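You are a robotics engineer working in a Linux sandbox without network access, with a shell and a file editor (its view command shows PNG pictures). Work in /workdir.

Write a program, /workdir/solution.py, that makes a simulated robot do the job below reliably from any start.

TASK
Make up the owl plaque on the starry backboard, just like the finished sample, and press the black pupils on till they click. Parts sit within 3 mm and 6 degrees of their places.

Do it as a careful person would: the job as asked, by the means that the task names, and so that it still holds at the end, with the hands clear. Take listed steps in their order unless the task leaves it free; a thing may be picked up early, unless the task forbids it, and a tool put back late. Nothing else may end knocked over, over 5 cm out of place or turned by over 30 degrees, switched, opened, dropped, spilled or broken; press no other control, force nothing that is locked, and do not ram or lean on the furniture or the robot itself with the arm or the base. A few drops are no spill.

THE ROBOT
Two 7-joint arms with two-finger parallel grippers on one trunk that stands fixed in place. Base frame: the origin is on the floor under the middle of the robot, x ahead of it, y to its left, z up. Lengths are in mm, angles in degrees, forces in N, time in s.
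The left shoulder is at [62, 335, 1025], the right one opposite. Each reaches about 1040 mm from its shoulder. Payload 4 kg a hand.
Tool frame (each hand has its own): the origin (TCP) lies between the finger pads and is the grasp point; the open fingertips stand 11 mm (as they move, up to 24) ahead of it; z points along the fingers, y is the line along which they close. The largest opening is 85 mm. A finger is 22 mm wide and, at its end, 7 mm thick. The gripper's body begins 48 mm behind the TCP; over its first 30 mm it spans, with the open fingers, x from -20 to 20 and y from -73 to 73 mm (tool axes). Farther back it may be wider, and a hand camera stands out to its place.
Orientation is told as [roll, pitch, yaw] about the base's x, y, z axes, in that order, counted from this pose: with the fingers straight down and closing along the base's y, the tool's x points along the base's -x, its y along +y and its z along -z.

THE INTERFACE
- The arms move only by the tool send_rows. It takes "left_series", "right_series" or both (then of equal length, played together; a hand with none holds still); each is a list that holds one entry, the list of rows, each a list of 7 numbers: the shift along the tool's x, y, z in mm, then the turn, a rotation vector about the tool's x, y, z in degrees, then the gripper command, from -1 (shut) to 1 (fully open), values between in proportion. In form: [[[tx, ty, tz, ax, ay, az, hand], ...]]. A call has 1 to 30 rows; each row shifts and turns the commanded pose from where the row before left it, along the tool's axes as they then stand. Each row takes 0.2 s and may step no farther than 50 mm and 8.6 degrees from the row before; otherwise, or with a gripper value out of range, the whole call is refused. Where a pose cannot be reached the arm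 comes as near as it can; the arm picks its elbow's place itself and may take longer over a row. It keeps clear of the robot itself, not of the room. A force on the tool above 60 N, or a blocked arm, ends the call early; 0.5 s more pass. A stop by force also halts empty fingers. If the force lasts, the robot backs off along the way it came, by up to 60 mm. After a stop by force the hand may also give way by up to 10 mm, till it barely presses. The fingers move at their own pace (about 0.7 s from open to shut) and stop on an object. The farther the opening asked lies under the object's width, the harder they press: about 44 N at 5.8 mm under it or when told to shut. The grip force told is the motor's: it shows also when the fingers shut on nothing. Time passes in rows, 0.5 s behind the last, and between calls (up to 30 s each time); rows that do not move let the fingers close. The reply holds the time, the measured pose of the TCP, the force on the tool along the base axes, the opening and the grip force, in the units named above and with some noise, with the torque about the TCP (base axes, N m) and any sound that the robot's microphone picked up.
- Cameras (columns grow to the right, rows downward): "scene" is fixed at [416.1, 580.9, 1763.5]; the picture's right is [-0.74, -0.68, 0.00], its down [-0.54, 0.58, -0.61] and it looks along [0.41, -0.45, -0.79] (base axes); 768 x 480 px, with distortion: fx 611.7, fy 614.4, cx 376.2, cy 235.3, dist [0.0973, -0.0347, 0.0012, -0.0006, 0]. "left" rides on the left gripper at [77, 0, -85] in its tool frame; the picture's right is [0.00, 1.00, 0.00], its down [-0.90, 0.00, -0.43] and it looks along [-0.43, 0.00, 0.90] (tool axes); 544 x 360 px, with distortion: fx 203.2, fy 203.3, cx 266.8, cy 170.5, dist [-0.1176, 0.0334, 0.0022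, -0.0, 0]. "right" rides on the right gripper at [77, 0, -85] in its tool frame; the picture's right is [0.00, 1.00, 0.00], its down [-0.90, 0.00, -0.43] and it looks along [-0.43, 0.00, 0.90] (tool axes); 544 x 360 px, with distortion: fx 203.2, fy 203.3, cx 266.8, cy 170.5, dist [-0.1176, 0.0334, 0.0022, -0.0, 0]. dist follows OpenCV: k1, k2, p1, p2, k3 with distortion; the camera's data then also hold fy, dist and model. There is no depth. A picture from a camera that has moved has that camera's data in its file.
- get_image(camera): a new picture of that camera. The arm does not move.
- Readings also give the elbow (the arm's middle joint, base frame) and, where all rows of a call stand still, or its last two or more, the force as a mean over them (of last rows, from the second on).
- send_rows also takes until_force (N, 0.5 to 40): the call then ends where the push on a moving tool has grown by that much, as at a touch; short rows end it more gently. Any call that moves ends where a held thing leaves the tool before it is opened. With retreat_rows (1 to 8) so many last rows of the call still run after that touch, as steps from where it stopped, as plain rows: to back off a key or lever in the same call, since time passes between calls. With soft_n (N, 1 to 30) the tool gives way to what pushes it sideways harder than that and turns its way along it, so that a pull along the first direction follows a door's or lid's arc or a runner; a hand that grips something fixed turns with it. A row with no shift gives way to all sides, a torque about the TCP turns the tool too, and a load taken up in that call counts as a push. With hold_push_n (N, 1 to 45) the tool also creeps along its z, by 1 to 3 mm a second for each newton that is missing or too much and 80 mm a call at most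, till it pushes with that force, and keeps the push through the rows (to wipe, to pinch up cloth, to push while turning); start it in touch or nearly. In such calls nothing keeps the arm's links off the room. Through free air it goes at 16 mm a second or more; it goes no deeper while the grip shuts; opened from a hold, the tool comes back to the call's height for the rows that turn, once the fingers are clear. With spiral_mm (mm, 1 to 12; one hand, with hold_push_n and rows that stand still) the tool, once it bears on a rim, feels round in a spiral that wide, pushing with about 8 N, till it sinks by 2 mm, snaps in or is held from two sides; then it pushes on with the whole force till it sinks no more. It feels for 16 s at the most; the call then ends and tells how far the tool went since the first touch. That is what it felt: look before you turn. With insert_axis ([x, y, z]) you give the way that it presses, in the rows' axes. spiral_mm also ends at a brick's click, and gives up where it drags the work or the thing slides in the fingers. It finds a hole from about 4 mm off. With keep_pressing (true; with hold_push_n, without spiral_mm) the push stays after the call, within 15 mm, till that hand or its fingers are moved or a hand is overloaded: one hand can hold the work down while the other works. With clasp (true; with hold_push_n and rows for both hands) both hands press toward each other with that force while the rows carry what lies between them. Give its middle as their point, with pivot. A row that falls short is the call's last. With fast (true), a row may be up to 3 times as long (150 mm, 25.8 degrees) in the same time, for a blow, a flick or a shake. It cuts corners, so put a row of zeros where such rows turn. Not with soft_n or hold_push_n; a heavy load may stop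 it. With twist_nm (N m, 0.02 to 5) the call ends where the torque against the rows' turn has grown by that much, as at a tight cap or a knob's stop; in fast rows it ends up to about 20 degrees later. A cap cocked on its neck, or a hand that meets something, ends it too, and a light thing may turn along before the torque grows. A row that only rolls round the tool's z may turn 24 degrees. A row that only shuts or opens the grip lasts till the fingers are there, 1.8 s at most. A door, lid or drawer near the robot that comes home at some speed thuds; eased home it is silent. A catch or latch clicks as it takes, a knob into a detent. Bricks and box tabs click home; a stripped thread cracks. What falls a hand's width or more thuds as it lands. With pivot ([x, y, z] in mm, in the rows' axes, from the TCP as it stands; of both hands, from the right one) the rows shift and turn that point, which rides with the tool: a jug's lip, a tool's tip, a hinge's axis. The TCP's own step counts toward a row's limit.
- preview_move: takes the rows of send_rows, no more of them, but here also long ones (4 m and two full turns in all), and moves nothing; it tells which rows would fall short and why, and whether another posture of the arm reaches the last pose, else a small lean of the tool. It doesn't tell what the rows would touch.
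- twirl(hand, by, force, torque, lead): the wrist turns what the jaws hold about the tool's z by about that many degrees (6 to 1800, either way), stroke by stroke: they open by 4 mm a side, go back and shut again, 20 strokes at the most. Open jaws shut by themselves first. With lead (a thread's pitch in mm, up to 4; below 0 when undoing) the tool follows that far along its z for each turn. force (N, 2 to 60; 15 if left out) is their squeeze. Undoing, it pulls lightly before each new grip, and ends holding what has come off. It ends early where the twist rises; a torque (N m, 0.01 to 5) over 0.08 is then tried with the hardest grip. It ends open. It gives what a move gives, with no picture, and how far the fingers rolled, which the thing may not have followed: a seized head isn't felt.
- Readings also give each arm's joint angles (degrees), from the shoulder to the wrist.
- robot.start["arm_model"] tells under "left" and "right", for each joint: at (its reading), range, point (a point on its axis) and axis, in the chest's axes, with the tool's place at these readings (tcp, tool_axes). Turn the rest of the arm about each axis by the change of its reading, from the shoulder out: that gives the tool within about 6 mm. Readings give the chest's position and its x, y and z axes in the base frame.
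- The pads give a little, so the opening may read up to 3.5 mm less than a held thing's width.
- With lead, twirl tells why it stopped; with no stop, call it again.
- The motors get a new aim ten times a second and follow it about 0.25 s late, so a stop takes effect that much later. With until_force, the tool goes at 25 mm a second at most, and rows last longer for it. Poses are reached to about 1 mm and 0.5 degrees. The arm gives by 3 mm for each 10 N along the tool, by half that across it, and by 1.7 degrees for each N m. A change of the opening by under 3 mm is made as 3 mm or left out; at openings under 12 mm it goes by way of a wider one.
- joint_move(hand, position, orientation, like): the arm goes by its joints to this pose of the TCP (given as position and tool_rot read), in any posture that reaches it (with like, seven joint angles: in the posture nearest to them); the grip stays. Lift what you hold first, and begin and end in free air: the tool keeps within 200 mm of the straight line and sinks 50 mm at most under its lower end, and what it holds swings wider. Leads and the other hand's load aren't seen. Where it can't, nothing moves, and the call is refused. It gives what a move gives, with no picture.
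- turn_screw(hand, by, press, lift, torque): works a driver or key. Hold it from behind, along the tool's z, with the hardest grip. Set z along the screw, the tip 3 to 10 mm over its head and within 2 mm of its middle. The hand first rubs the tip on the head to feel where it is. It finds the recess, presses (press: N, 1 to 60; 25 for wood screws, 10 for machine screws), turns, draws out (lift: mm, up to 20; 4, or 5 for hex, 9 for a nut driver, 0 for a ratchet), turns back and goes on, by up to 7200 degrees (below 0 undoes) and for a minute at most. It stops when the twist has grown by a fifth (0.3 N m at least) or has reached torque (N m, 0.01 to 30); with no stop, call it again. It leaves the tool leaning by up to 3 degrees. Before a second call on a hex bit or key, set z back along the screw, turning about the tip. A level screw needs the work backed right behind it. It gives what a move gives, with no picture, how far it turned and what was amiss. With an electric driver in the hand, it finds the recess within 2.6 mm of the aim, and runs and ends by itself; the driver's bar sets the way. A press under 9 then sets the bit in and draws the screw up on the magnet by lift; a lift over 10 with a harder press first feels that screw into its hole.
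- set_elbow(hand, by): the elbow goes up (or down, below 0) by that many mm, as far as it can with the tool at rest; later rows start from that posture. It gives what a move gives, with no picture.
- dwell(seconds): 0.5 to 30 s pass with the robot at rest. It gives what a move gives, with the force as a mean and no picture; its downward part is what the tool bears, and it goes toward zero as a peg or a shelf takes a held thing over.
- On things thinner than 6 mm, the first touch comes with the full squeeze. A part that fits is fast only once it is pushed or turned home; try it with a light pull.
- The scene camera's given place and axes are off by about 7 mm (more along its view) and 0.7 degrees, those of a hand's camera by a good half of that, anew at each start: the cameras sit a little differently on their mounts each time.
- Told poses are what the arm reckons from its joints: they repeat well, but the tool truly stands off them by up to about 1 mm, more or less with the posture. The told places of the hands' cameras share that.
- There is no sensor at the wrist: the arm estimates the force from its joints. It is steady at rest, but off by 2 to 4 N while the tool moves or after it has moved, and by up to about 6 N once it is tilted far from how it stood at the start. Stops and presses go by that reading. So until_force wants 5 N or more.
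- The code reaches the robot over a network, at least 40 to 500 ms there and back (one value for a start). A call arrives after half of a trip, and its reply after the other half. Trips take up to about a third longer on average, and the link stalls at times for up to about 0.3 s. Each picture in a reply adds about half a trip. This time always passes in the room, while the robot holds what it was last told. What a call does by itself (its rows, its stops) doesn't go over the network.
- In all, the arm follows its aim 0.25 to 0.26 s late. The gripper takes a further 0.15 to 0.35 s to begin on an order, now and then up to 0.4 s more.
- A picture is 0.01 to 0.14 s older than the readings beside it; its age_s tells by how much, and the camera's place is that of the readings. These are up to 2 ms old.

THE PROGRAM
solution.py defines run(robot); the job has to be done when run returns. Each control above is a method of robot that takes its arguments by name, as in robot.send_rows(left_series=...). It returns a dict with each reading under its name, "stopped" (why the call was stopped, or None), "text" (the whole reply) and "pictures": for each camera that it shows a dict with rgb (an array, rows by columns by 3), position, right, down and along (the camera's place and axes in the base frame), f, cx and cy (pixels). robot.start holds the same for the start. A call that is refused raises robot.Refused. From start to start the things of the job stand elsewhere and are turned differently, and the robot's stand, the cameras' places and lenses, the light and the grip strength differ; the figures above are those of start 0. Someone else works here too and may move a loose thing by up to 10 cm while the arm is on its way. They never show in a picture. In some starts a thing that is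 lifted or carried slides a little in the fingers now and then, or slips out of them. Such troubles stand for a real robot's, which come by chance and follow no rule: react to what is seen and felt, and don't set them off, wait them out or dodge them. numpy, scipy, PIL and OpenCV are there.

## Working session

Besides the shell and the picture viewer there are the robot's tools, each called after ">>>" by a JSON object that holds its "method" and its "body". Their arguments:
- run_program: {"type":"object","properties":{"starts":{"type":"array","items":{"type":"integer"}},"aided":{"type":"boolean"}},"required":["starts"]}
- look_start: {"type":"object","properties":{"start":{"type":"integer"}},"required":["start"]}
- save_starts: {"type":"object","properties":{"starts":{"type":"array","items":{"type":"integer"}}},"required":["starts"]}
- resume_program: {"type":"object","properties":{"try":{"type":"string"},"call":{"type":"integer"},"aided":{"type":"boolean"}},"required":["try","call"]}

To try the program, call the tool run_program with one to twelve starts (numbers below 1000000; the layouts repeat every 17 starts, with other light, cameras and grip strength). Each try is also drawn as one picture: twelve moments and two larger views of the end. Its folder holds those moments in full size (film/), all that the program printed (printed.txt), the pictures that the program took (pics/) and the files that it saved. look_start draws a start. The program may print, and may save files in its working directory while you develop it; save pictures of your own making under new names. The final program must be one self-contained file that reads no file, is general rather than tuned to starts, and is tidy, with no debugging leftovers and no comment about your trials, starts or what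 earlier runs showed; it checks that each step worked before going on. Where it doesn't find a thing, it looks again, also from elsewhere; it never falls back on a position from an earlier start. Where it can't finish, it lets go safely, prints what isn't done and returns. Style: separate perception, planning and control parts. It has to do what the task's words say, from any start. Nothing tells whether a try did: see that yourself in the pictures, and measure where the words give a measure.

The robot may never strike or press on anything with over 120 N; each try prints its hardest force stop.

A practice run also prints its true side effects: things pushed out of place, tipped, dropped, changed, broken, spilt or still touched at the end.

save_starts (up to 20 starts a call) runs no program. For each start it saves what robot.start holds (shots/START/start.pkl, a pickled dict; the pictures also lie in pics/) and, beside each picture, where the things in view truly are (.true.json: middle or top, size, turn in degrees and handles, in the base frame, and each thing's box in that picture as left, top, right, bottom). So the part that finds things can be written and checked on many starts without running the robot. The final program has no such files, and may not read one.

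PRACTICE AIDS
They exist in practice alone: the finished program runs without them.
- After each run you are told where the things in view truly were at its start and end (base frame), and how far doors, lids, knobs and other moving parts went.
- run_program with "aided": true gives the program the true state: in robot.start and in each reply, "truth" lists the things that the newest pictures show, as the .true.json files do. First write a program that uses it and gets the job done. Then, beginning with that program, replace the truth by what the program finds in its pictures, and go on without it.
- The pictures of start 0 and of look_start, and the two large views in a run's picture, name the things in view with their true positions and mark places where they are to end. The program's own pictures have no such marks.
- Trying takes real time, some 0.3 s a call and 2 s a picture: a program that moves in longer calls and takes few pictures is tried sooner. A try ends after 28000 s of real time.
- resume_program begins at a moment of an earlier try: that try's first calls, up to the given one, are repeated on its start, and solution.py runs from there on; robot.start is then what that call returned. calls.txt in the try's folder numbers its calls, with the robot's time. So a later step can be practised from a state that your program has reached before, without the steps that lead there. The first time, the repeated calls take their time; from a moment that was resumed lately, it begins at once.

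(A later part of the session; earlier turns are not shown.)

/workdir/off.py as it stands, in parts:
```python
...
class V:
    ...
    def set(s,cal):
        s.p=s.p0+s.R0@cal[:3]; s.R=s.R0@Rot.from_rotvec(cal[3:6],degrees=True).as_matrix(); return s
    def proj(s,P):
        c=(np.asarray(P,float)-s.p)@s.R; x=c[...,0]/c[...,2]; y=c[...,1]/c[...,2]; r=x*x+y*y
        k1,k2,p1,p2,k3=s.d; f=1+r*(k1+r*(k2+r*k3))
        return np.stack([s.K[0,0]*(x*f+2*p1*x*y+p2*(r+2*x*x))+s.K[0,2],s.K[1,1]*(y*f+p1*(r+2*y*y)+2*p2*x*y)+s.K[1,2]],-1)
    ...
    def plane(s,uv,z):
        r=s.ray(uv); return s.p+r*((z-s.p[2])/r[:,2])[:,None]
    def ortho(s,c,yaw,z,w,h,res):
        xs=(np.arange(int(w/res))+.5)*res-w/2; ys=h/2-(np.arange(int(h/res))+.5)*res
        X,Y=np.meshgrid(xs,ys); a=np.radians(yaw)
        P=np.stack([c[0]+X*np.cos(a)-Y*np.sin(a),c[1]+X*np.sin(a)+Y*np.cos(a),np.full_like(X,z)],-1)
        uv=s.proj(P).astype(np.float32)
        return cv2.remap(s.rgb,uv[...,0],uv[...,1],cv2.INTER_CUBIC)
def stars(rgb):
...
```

View /workdir/v/a.png

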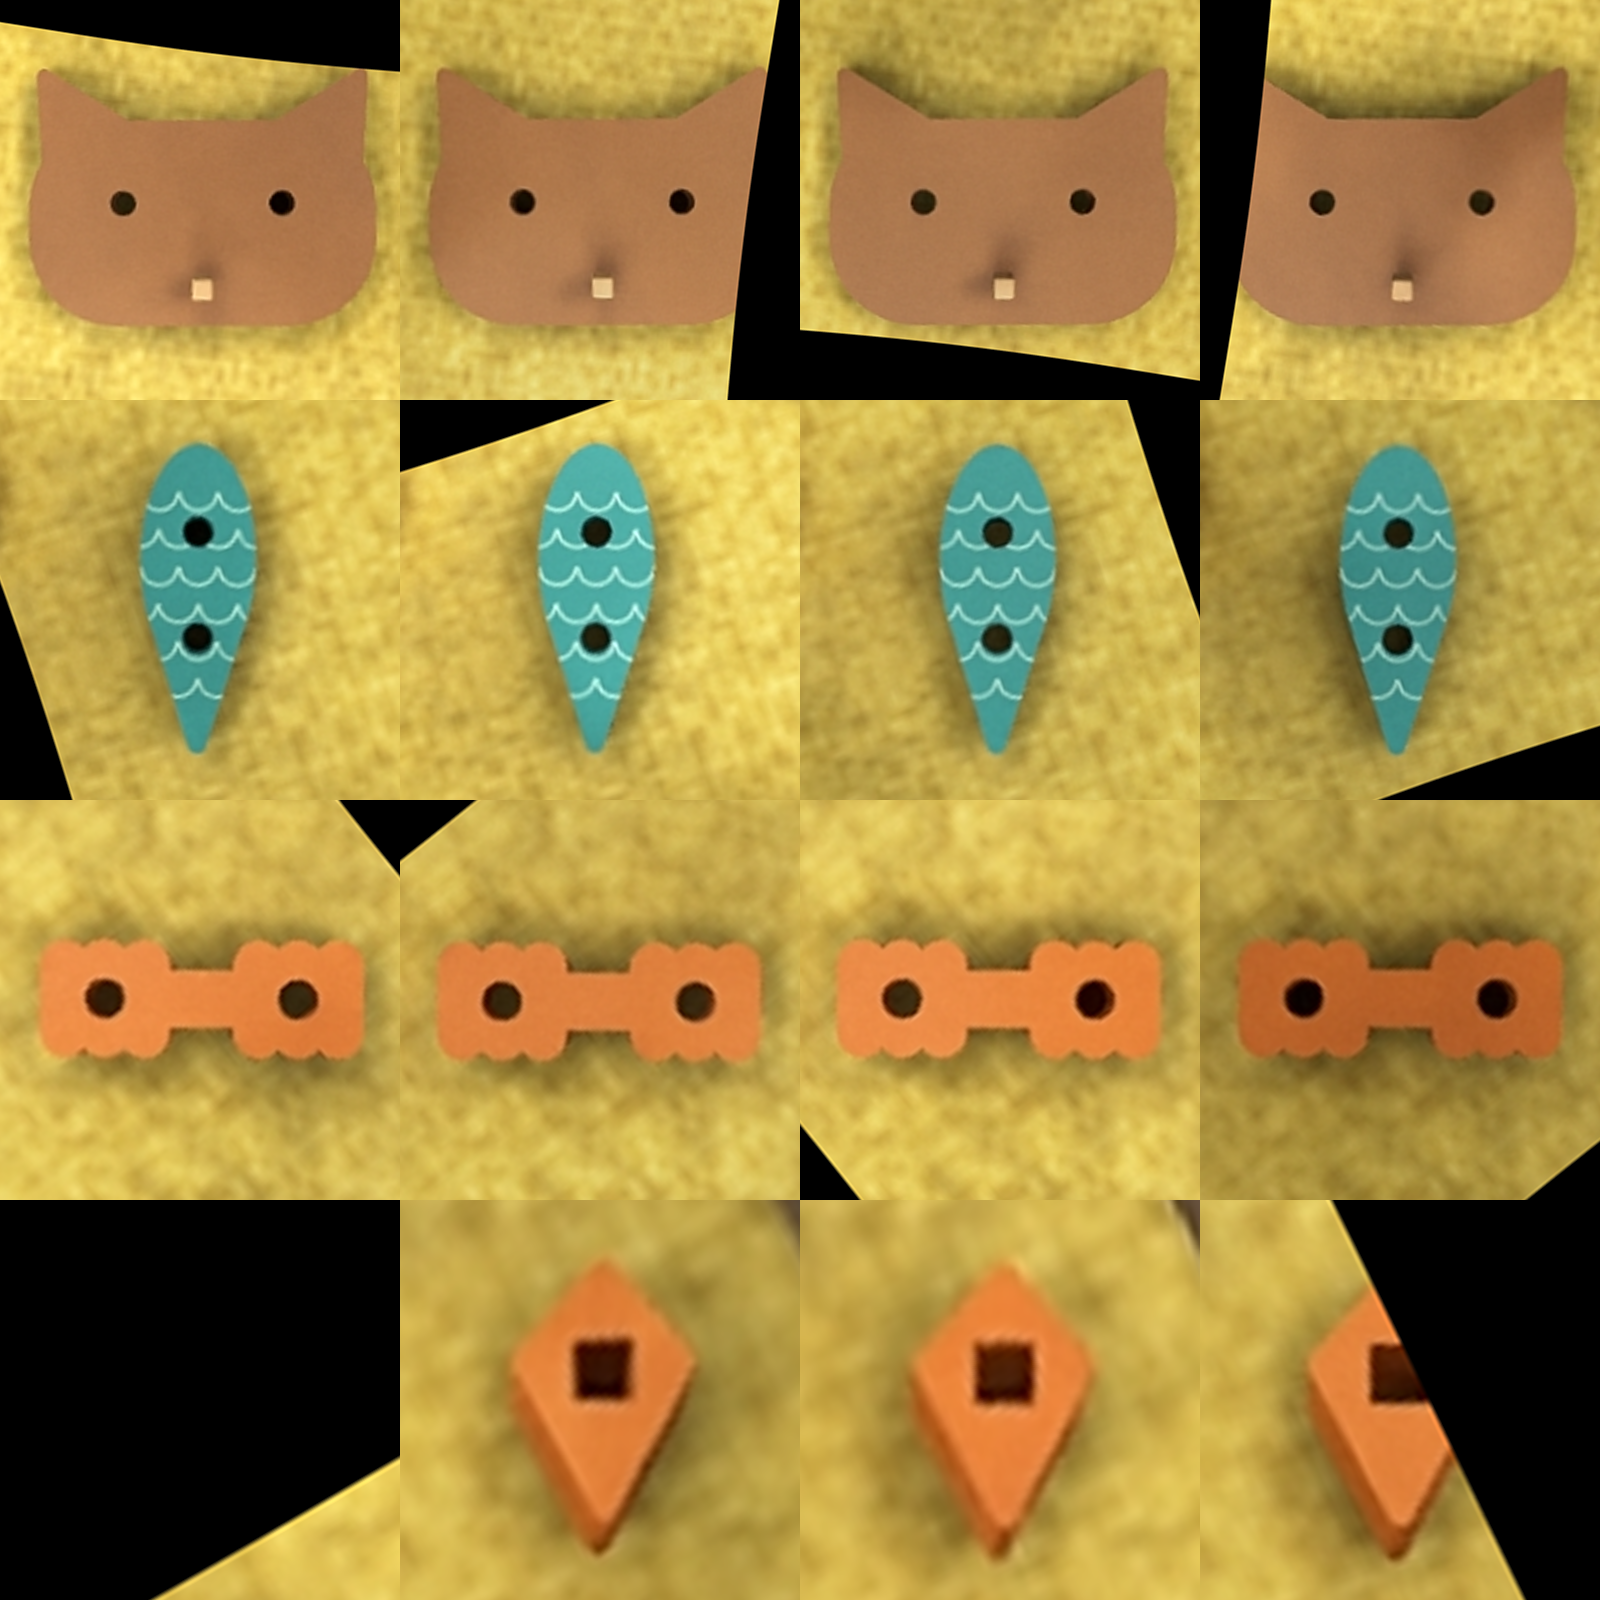

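View /workdir/v/b.png

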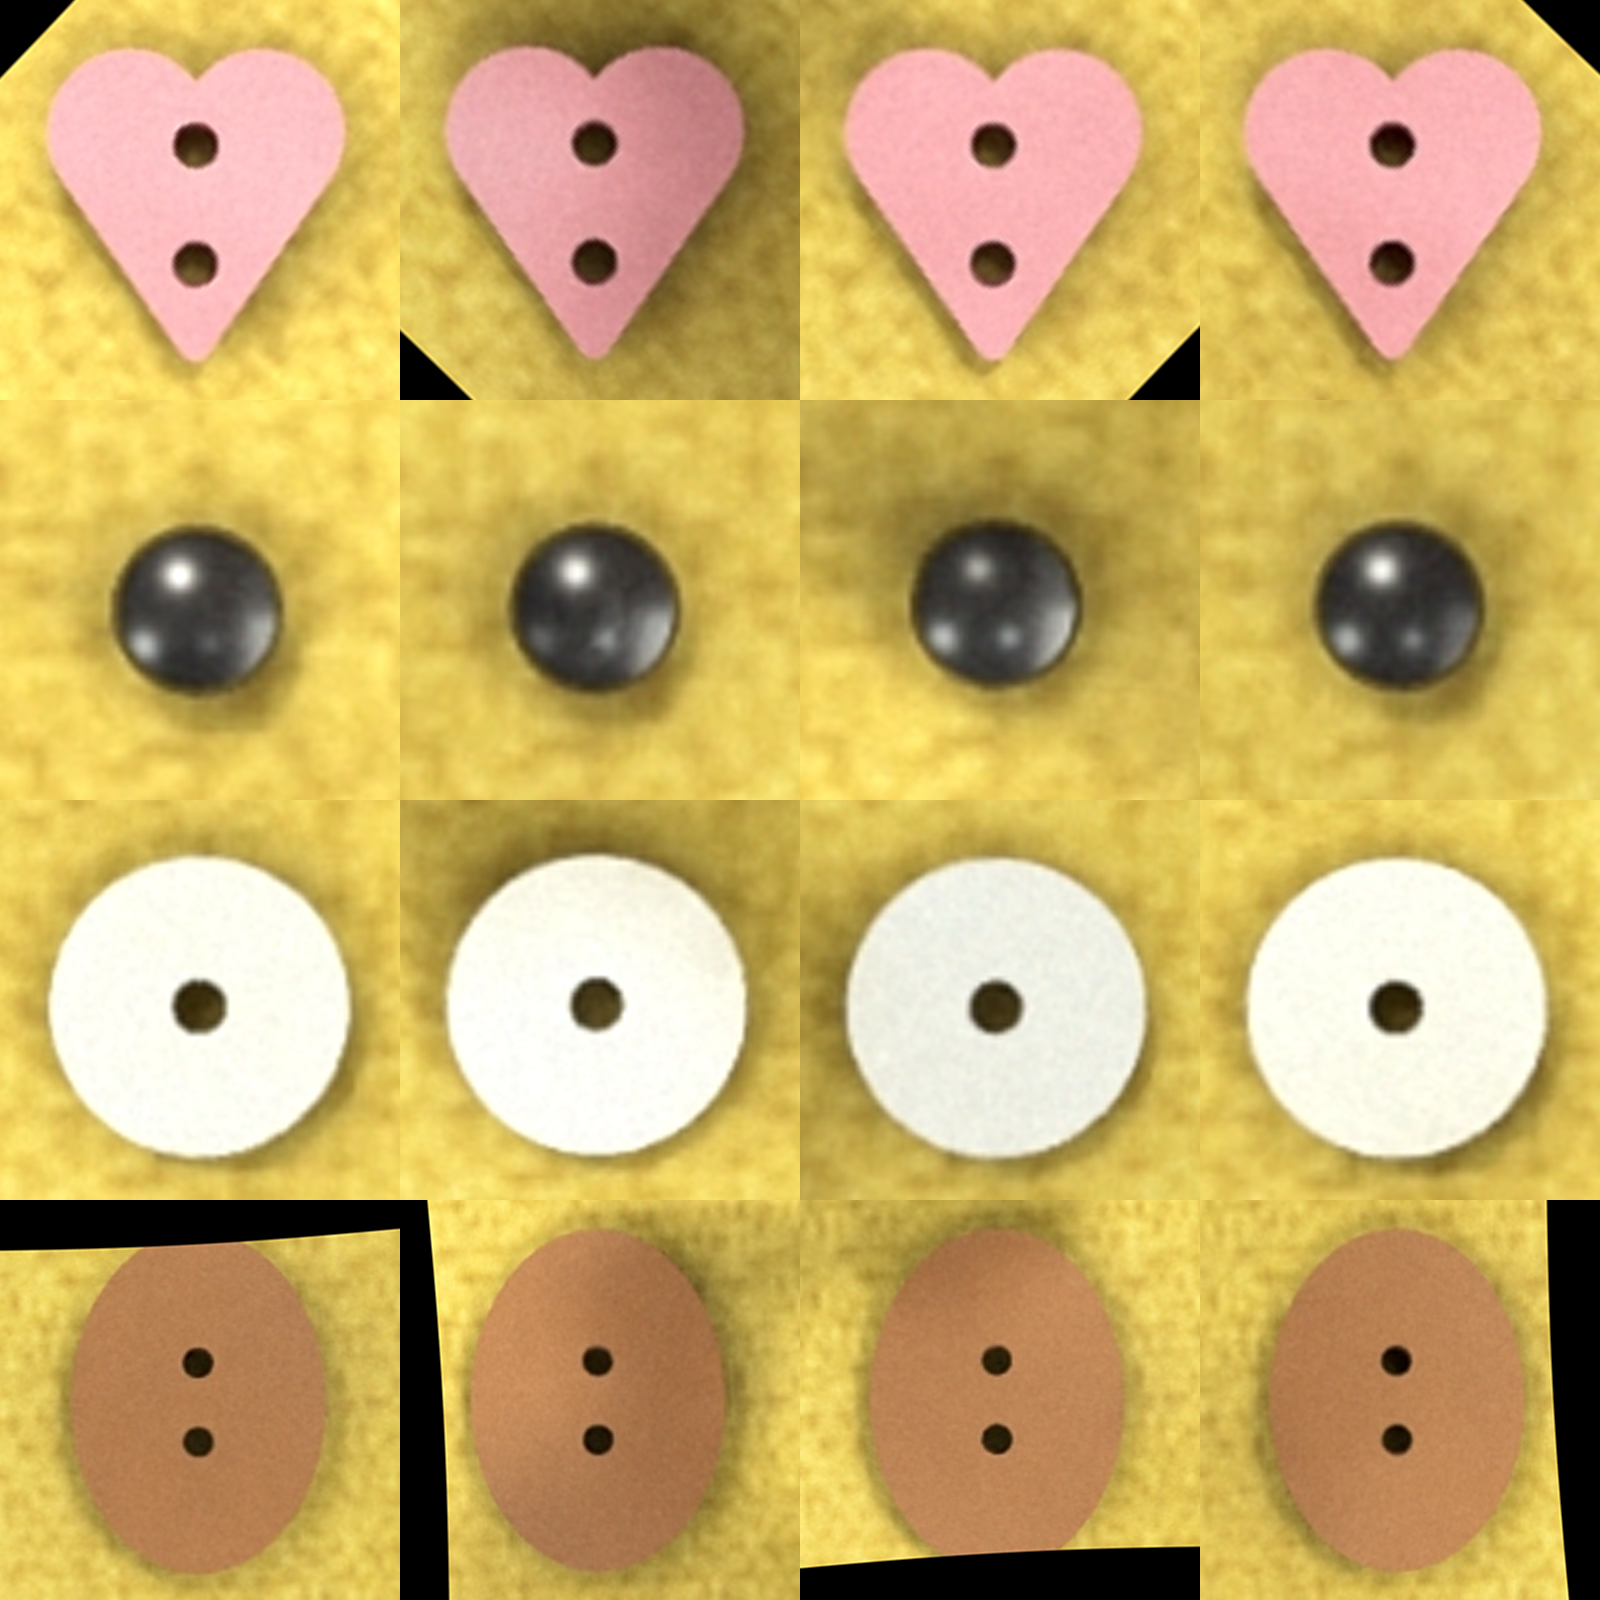

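View /workdir/v/c.png

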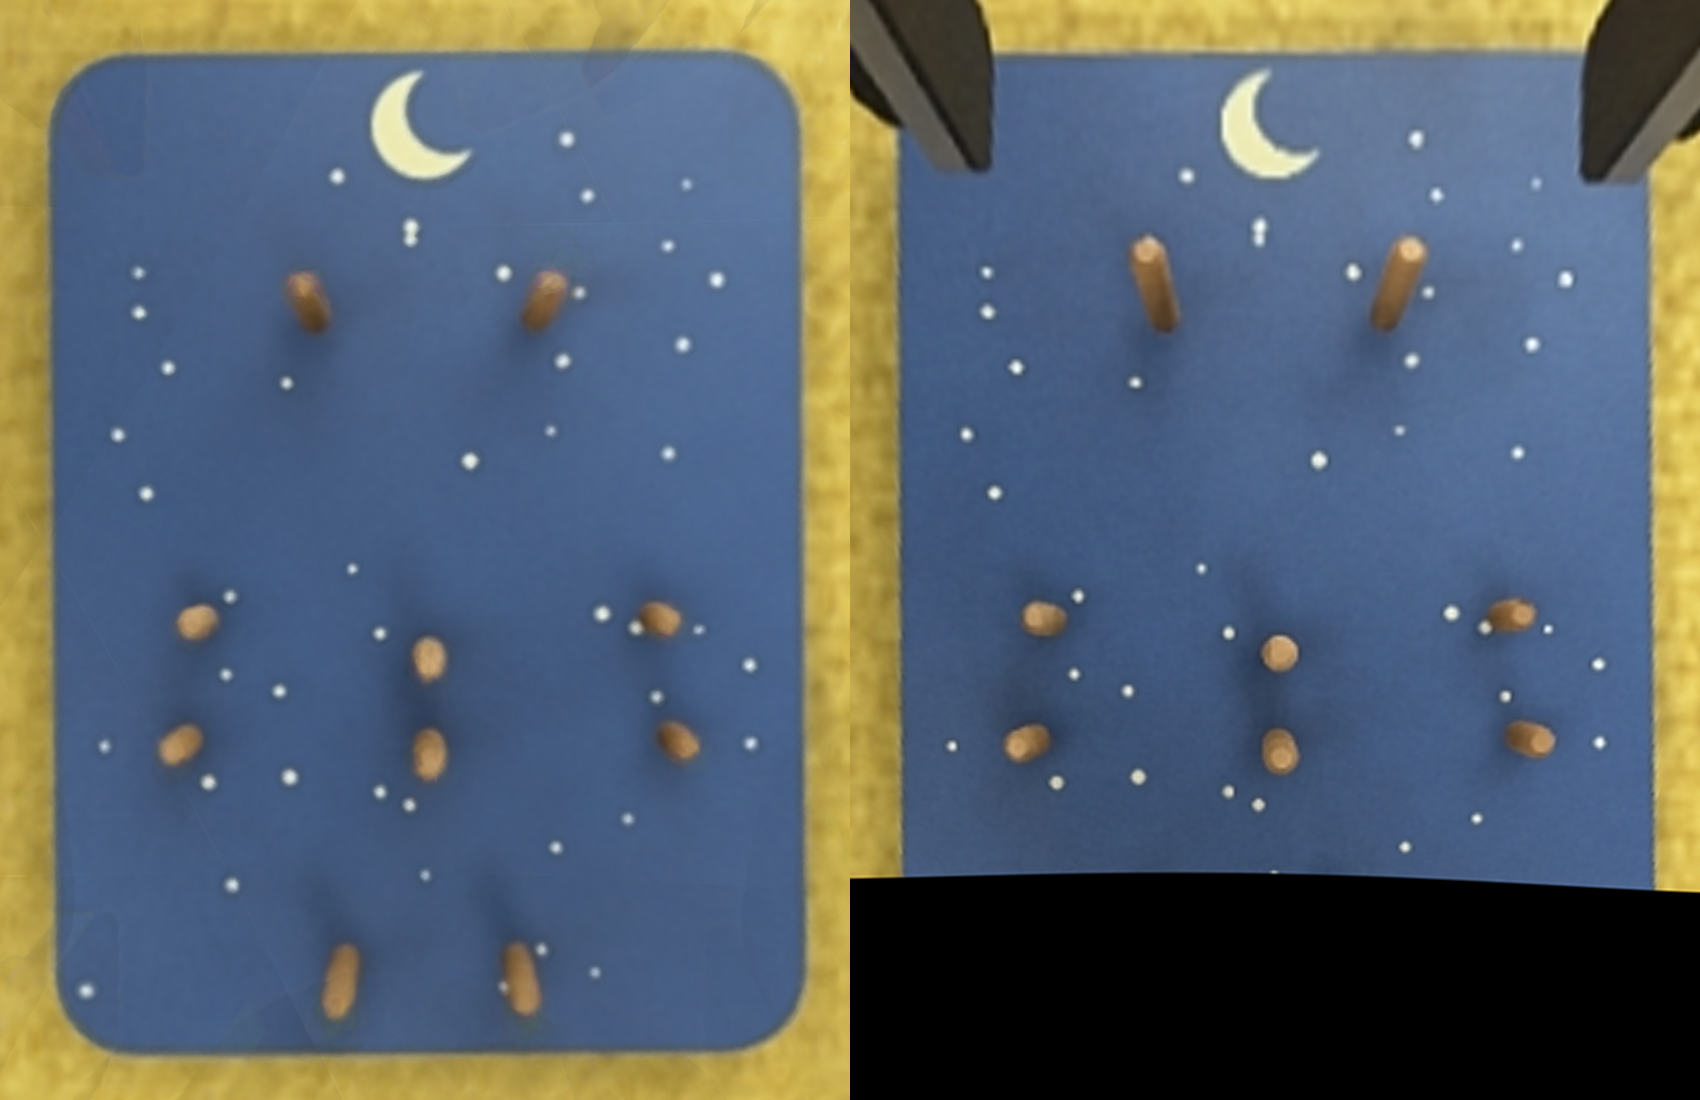

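```bash
cd /workdir; cat > or2.py <<'EOF'
from off import *
import json
ims=[];sm=[]
for s in range(17):
    d=pickle.load(open(f'shots/{s}/start.pkl','rb')); T=json.load(open(f'shots/{s}/pics/000_scene.true.json'))['things'][0]
    v=V(d['pictures']['scene']); ims.append(v.ortho(T['centre'],T['yaw'],768,190,240,0.7))
ims.append(ims[0]*0)
cv2.imwrite('v/a.png',np.vstack([np.hstack(ims[i:i+6]) for i in (0,6,12)])[...,::-1])
ims=[]
for s in range(4,12):
    d=pickle.load(open(f'shots/{s}/start.pkl','rb')); ims.append(cv2.resize(d['pictures']['scene']['rgb'],None,fx=.7,fy=.7,interpolation=cv2.INTER_AREA))
d=pickle.load(open(f'shots/16/start.pkl','rb')); ims.append(cv2.resize(d['pictures']['scene']['rgb'],None,fx=.7,fy=.7,interpolation=cv2.INTER_AREA))
cv2.imwrite('v/b.png',np.vstack([np.hstack(ims[i:i+3]) for i in (0,3,6)])[...,::-1])
ims=[]
for s in range(0,17):
    d=pickle.load(open(f'shots/{s}/start.pkl','rb'))
    for h in('left','right'): ims.append(cv2.resize(d['pictures'][h]['rgb'],None,fx=.5,fy=.5,interpolation=cv2.INTER_AREA))
ims+= [ims[0]*0]*2
cv2.imwrite('v/c.png',np.vstack([np.hstack(ims[i:i+6]) for i in range(0,36,6)])[...,::-1])
EOF
python3 or2.py
```

```text
(no output)
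```

View /workdir/v/a.png

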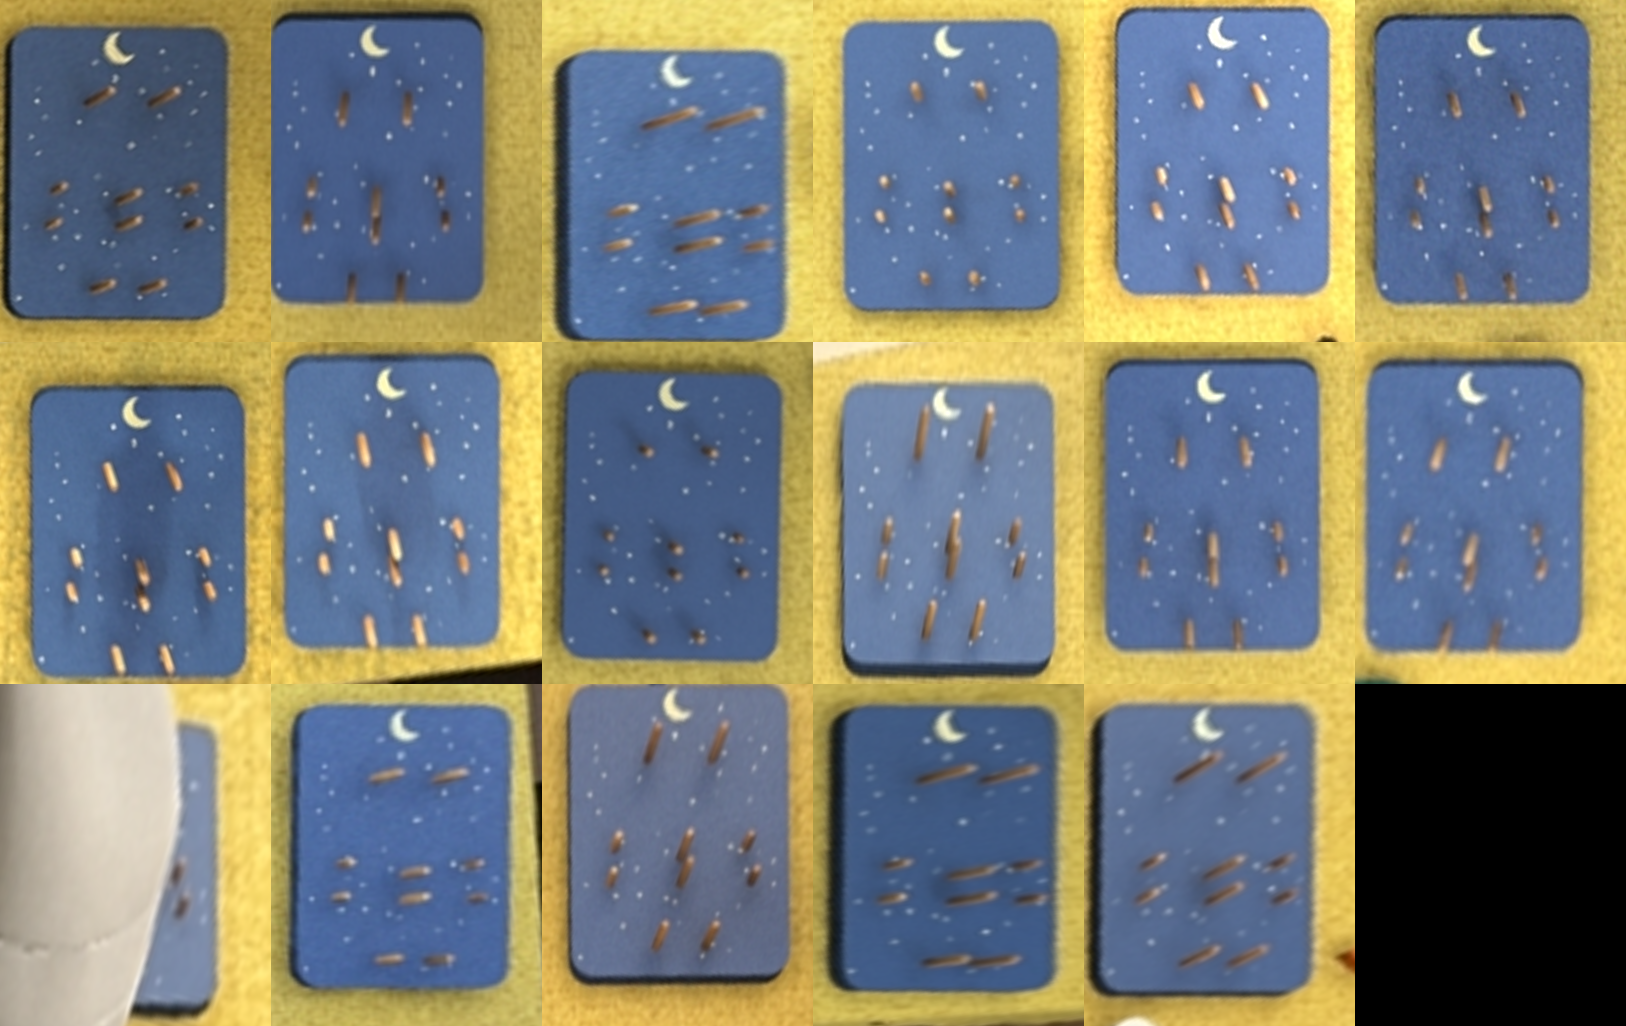

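View /workdir/v/b.png

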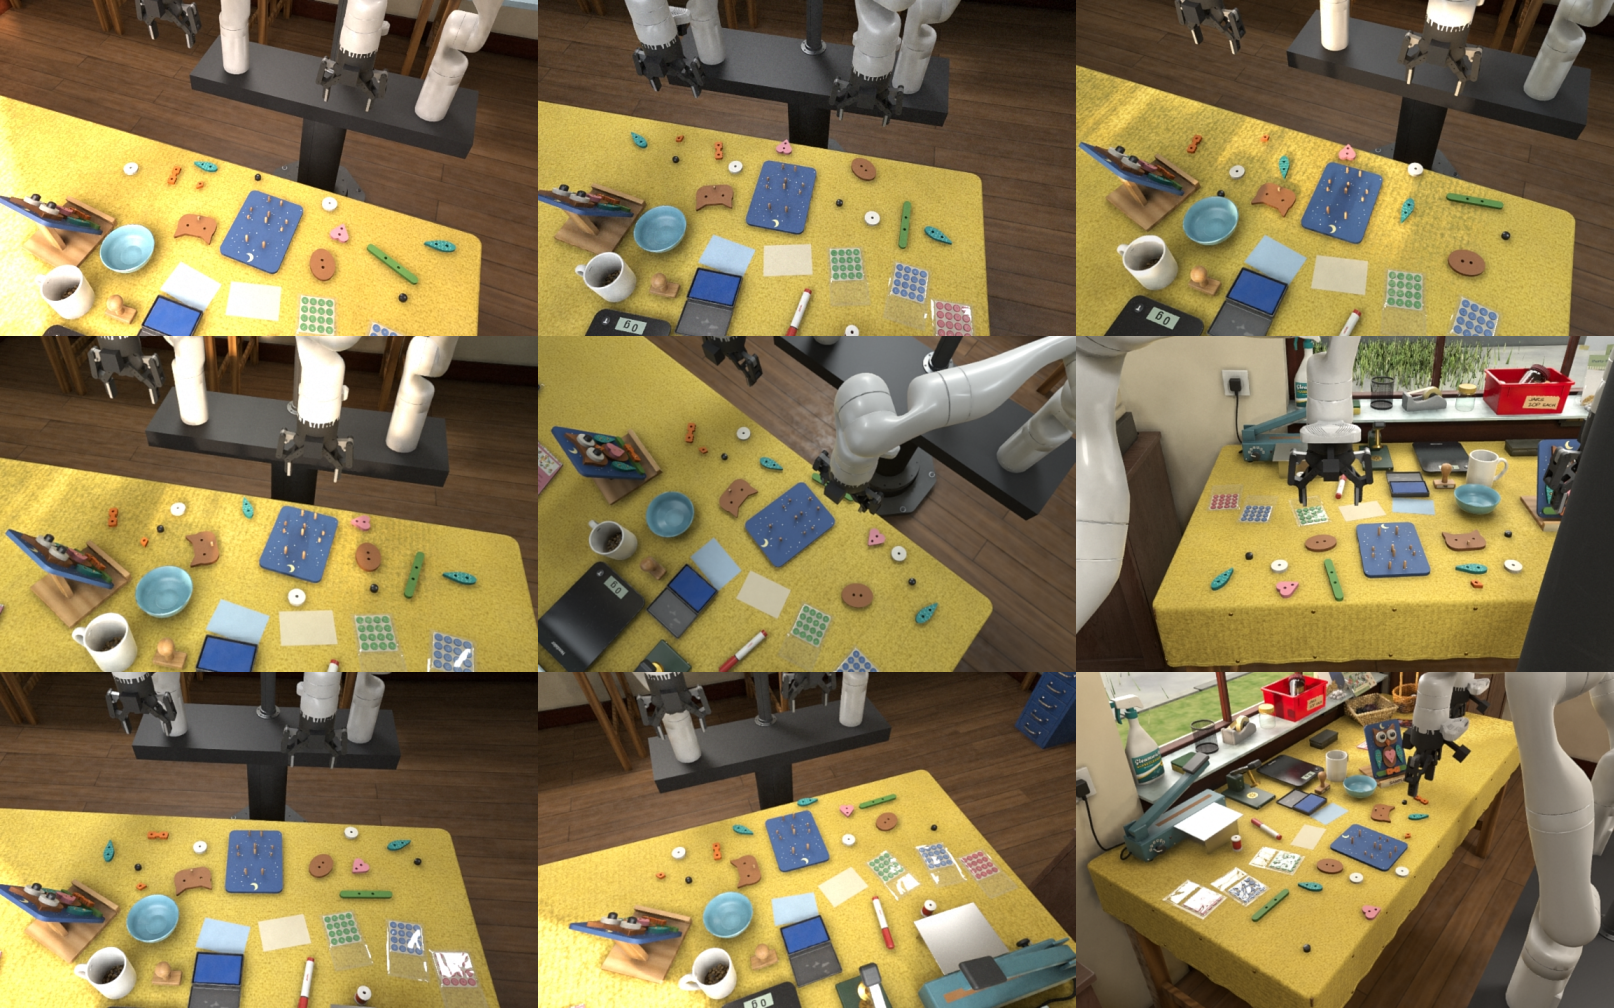

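View /workdir/v/c.png

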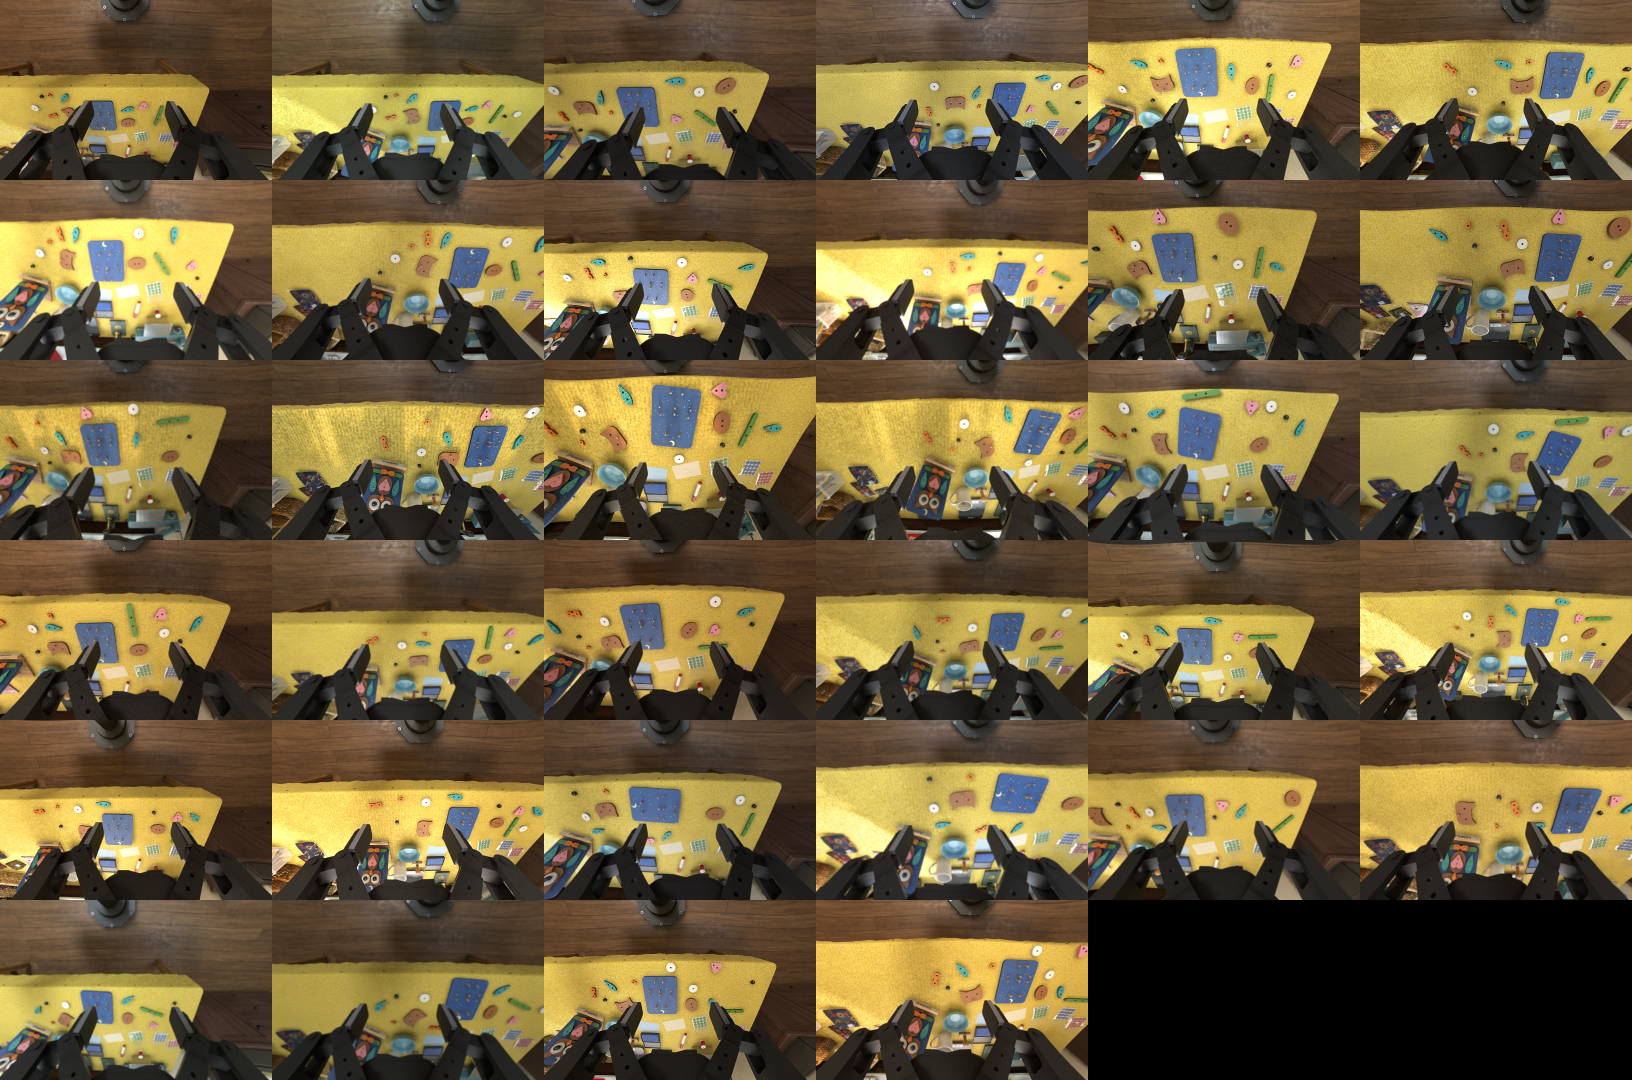

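```bash
cd /workdir; cat > ba2.py <<'EOF'
from off import *
from scipy.sparse import lil_matrix
L=[l for l in pickle.load(open('runs/004_start2/log.pkl','rb')) if l[0]!='move']
res=pickle.load(open('v/ba1.pkl','rb'))
M=res['right'][2].copy(); 
vs=[];obs=[];ids=[];cs=[]
for l in L:
    if l[0]!='board': continue
    h=l[1]; v=V(l[2]['pictures'][h],res[h][0]); v.p0=v.p0-[0,0,res[h][1]-768]; v.set(res[h][0]); o=stars(v.rgb)
    p=v.plane(o,768)[:,:2]; D=np.linalg.norm(p[:,None]-M[None],axis=2); i=np.where(D.min(1)<2.5,D.argmin(1),-1)
    vs.append(v);obs.append(o[i>=0]);ids.append(i[i>=0]);cs.append(res[h][0])
M0=M.copy()
for it in range(8):
    Q=np.c_[M,np.full(len(M),768)]; acc=[[] for _ in M]
    for k,v in enumerate(vs):
        r=least_squares(lambda x:(v.set(x).proj(Q[ids[k]])-obs[k]).ravel(),cs[k],loss='soft_l1',f_scale=.2); cs[k]=r.x; v.set(r.x)
        for i,p in zip(ids[k],v.plane(obs[k],768)): acc[i].append(p[:2])
    M=np.array([np.mean(a,0) for a in acc]); sd=np.array([np.std(a,0).max() for a in acc]); n=[len(a) for a in acc]
print(np.round(sd,2),n)
a=np.radians(-89); Rb=np.array([[np.cos(a),-np.sin(a)],[np.sin(a),np.cos(a)]]); c=np.array([516,-22.])
# pegs
init=[(-22,47,25),(22,47,25),(0,-20,17),(0,-38,17),(-45,-14,9),(45,-14,9),(-48,-38,9),(48,-38,9),(-17,-82,17),(17,-82,17)]
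th=np.linspace(0,2*np.pi,48,endpoint=False); ring=np.c_[np.cos(th),np.sin(th)]
from scipy.spatial import ConvexHull
from scipy.ndimage import map_coordinates
def sil(v,x,y,r,h,rt,ch):
    P=np.vstack([np.c_[ring*rr+[x,y],np.full(48,768+z)] for rr,z in((r,0),(r,h-ch),(rt,h))]); uv=v.proj(P); H=ConvexHull(uv); return H.equations,uv
out=[]
for px,py,h in init:
    xy=c+Rb@[px,py]; data=[]
    for v in vs:
        eq,uv=sil(v,*xy,5,h+3,5,1); lo=np.floor(uv.min(0)-2).astype(int); hi=np.ceil(uv.max(0)+2).astype(int)
        if lo.min()<0 or hi[0]>543 or hi[1]>195: continue
        Y,X=np.mgrid[lo[1]:hi[1],lo[0]:hi[0]]; pts=np.c_[X.ravel(),Y.ravel()]; k=((pts@eq[:,:2].T+eq[:,2]).max(1)<1.5)
        f=v.rgb[pts[k,1],pts[k,0]].astype(float); s=(f[:,0]-f[:,2])/(f[:,0]+f[:,2]); lo_,hi_=np.percentile(s,[15,92])
        if lo_>-0.1: continue
        data.append((v,pts[k],np.clip((s-lo_)/(hi_-lo_),0,1)))
    def f(x):
        o=[]
        for v,p,s in data:
            eq,_=sil(v,*x[:4],x[2]-1.0,2.0); d=(p@eq[:,:2].T+eq[:,2]).max(1); o.append(1/(1+np.exp(d/0.45))-s)
        return np.concatenate(o)
    r=least_squares(f,[*xy,3,h],loss='soft_l1',f_scale=.15,diff_step=None); out.append(r.x); print(len(data),np.round(Rb.T@(r.x[:2]-c),2),np.round(r.x[2:],2))
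out=np.array(out)
pickle.dump((M,out,vs),open('v/ba2.pkl','wb'))
P=out[:,:2]; ax=(P[[1,5,7,9]]-P[[0,4,6,8]]).sum(0); ax/=np.linalg.norm(ax); print(np.degrees(np.arctan2(ax[1],ax[0])))
Rb=np.array([[ax[0],-ax[1]],[ax[1],ax[0]]]); B=(P-c)@Rb; B[:,0]-=B[:,0].mean(); print(np.round(B,2))
EOF
python3 ba2.py
```

```text
[0.05 0.06 0.06 0.08 0.1  0.06 0.07 0.05 0.07 0.09 0.04 0.07 0.05 0.08
 0.08 0.06 0.06 0.07 0.05 0.07 0.08 0.06 0.07 0.06 0.06 0.04 0.08 0.06
 0.05 0.05 0.08 0.06 0.08 0.07 0.06 0.05 0.06 0.04 0.03 0.05] [24, 25, 25, 25, 25, 25, 25, 25, 25, 25, 25, 23, 24, 23, 24, 23, 23, 23, 23, 22, 23, 23, 23, 21, 21, 22, 22, 20, 21, 21, 21, 20, 20, 20, 17, 13, 15, 8, 6, 5]
20 [-21.9   46.51] [ 2.99 24.42]
20 [22.33 46.79] [ 2.97 24.56]
25 [  0.71 -20.65] [ 3.22 20.49]
23 [  0.82 -38.66] [ 3.12 20.25]
22 [-44.4  -14.08] [ 3.21 11.16]
22 [ 45.67 -13.49] [ 3.12 11.05]
16 [-47.57 -37.93] [ 3.15 11.09]
18 [ 49.34 -37.26] [ 3.07 10.88]
14 [-15.89 -81.92] [ 3.08 20.35]
12 [ 18.24 -81.78] [ 3.09 20.07]
-88.63670691014198
[[-2.219e+01  4.664e+01]
 [ 2.204e+01  4.665e+01]
 [-1.000e-02 -2.065e+01]
 [-1.000e-02 -3.867e+01]
 [-4.508e+01 -1.379e+01]
 [ 4.500e+01 -1.377e+01]
 [-4.840e+01 -3.763e+01]
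 [ 4.852e+01 -3.757e+01]
 [-1.700e+01 -8.181e+01]
 [ 1.713e+01 -8.190e+01]]
```

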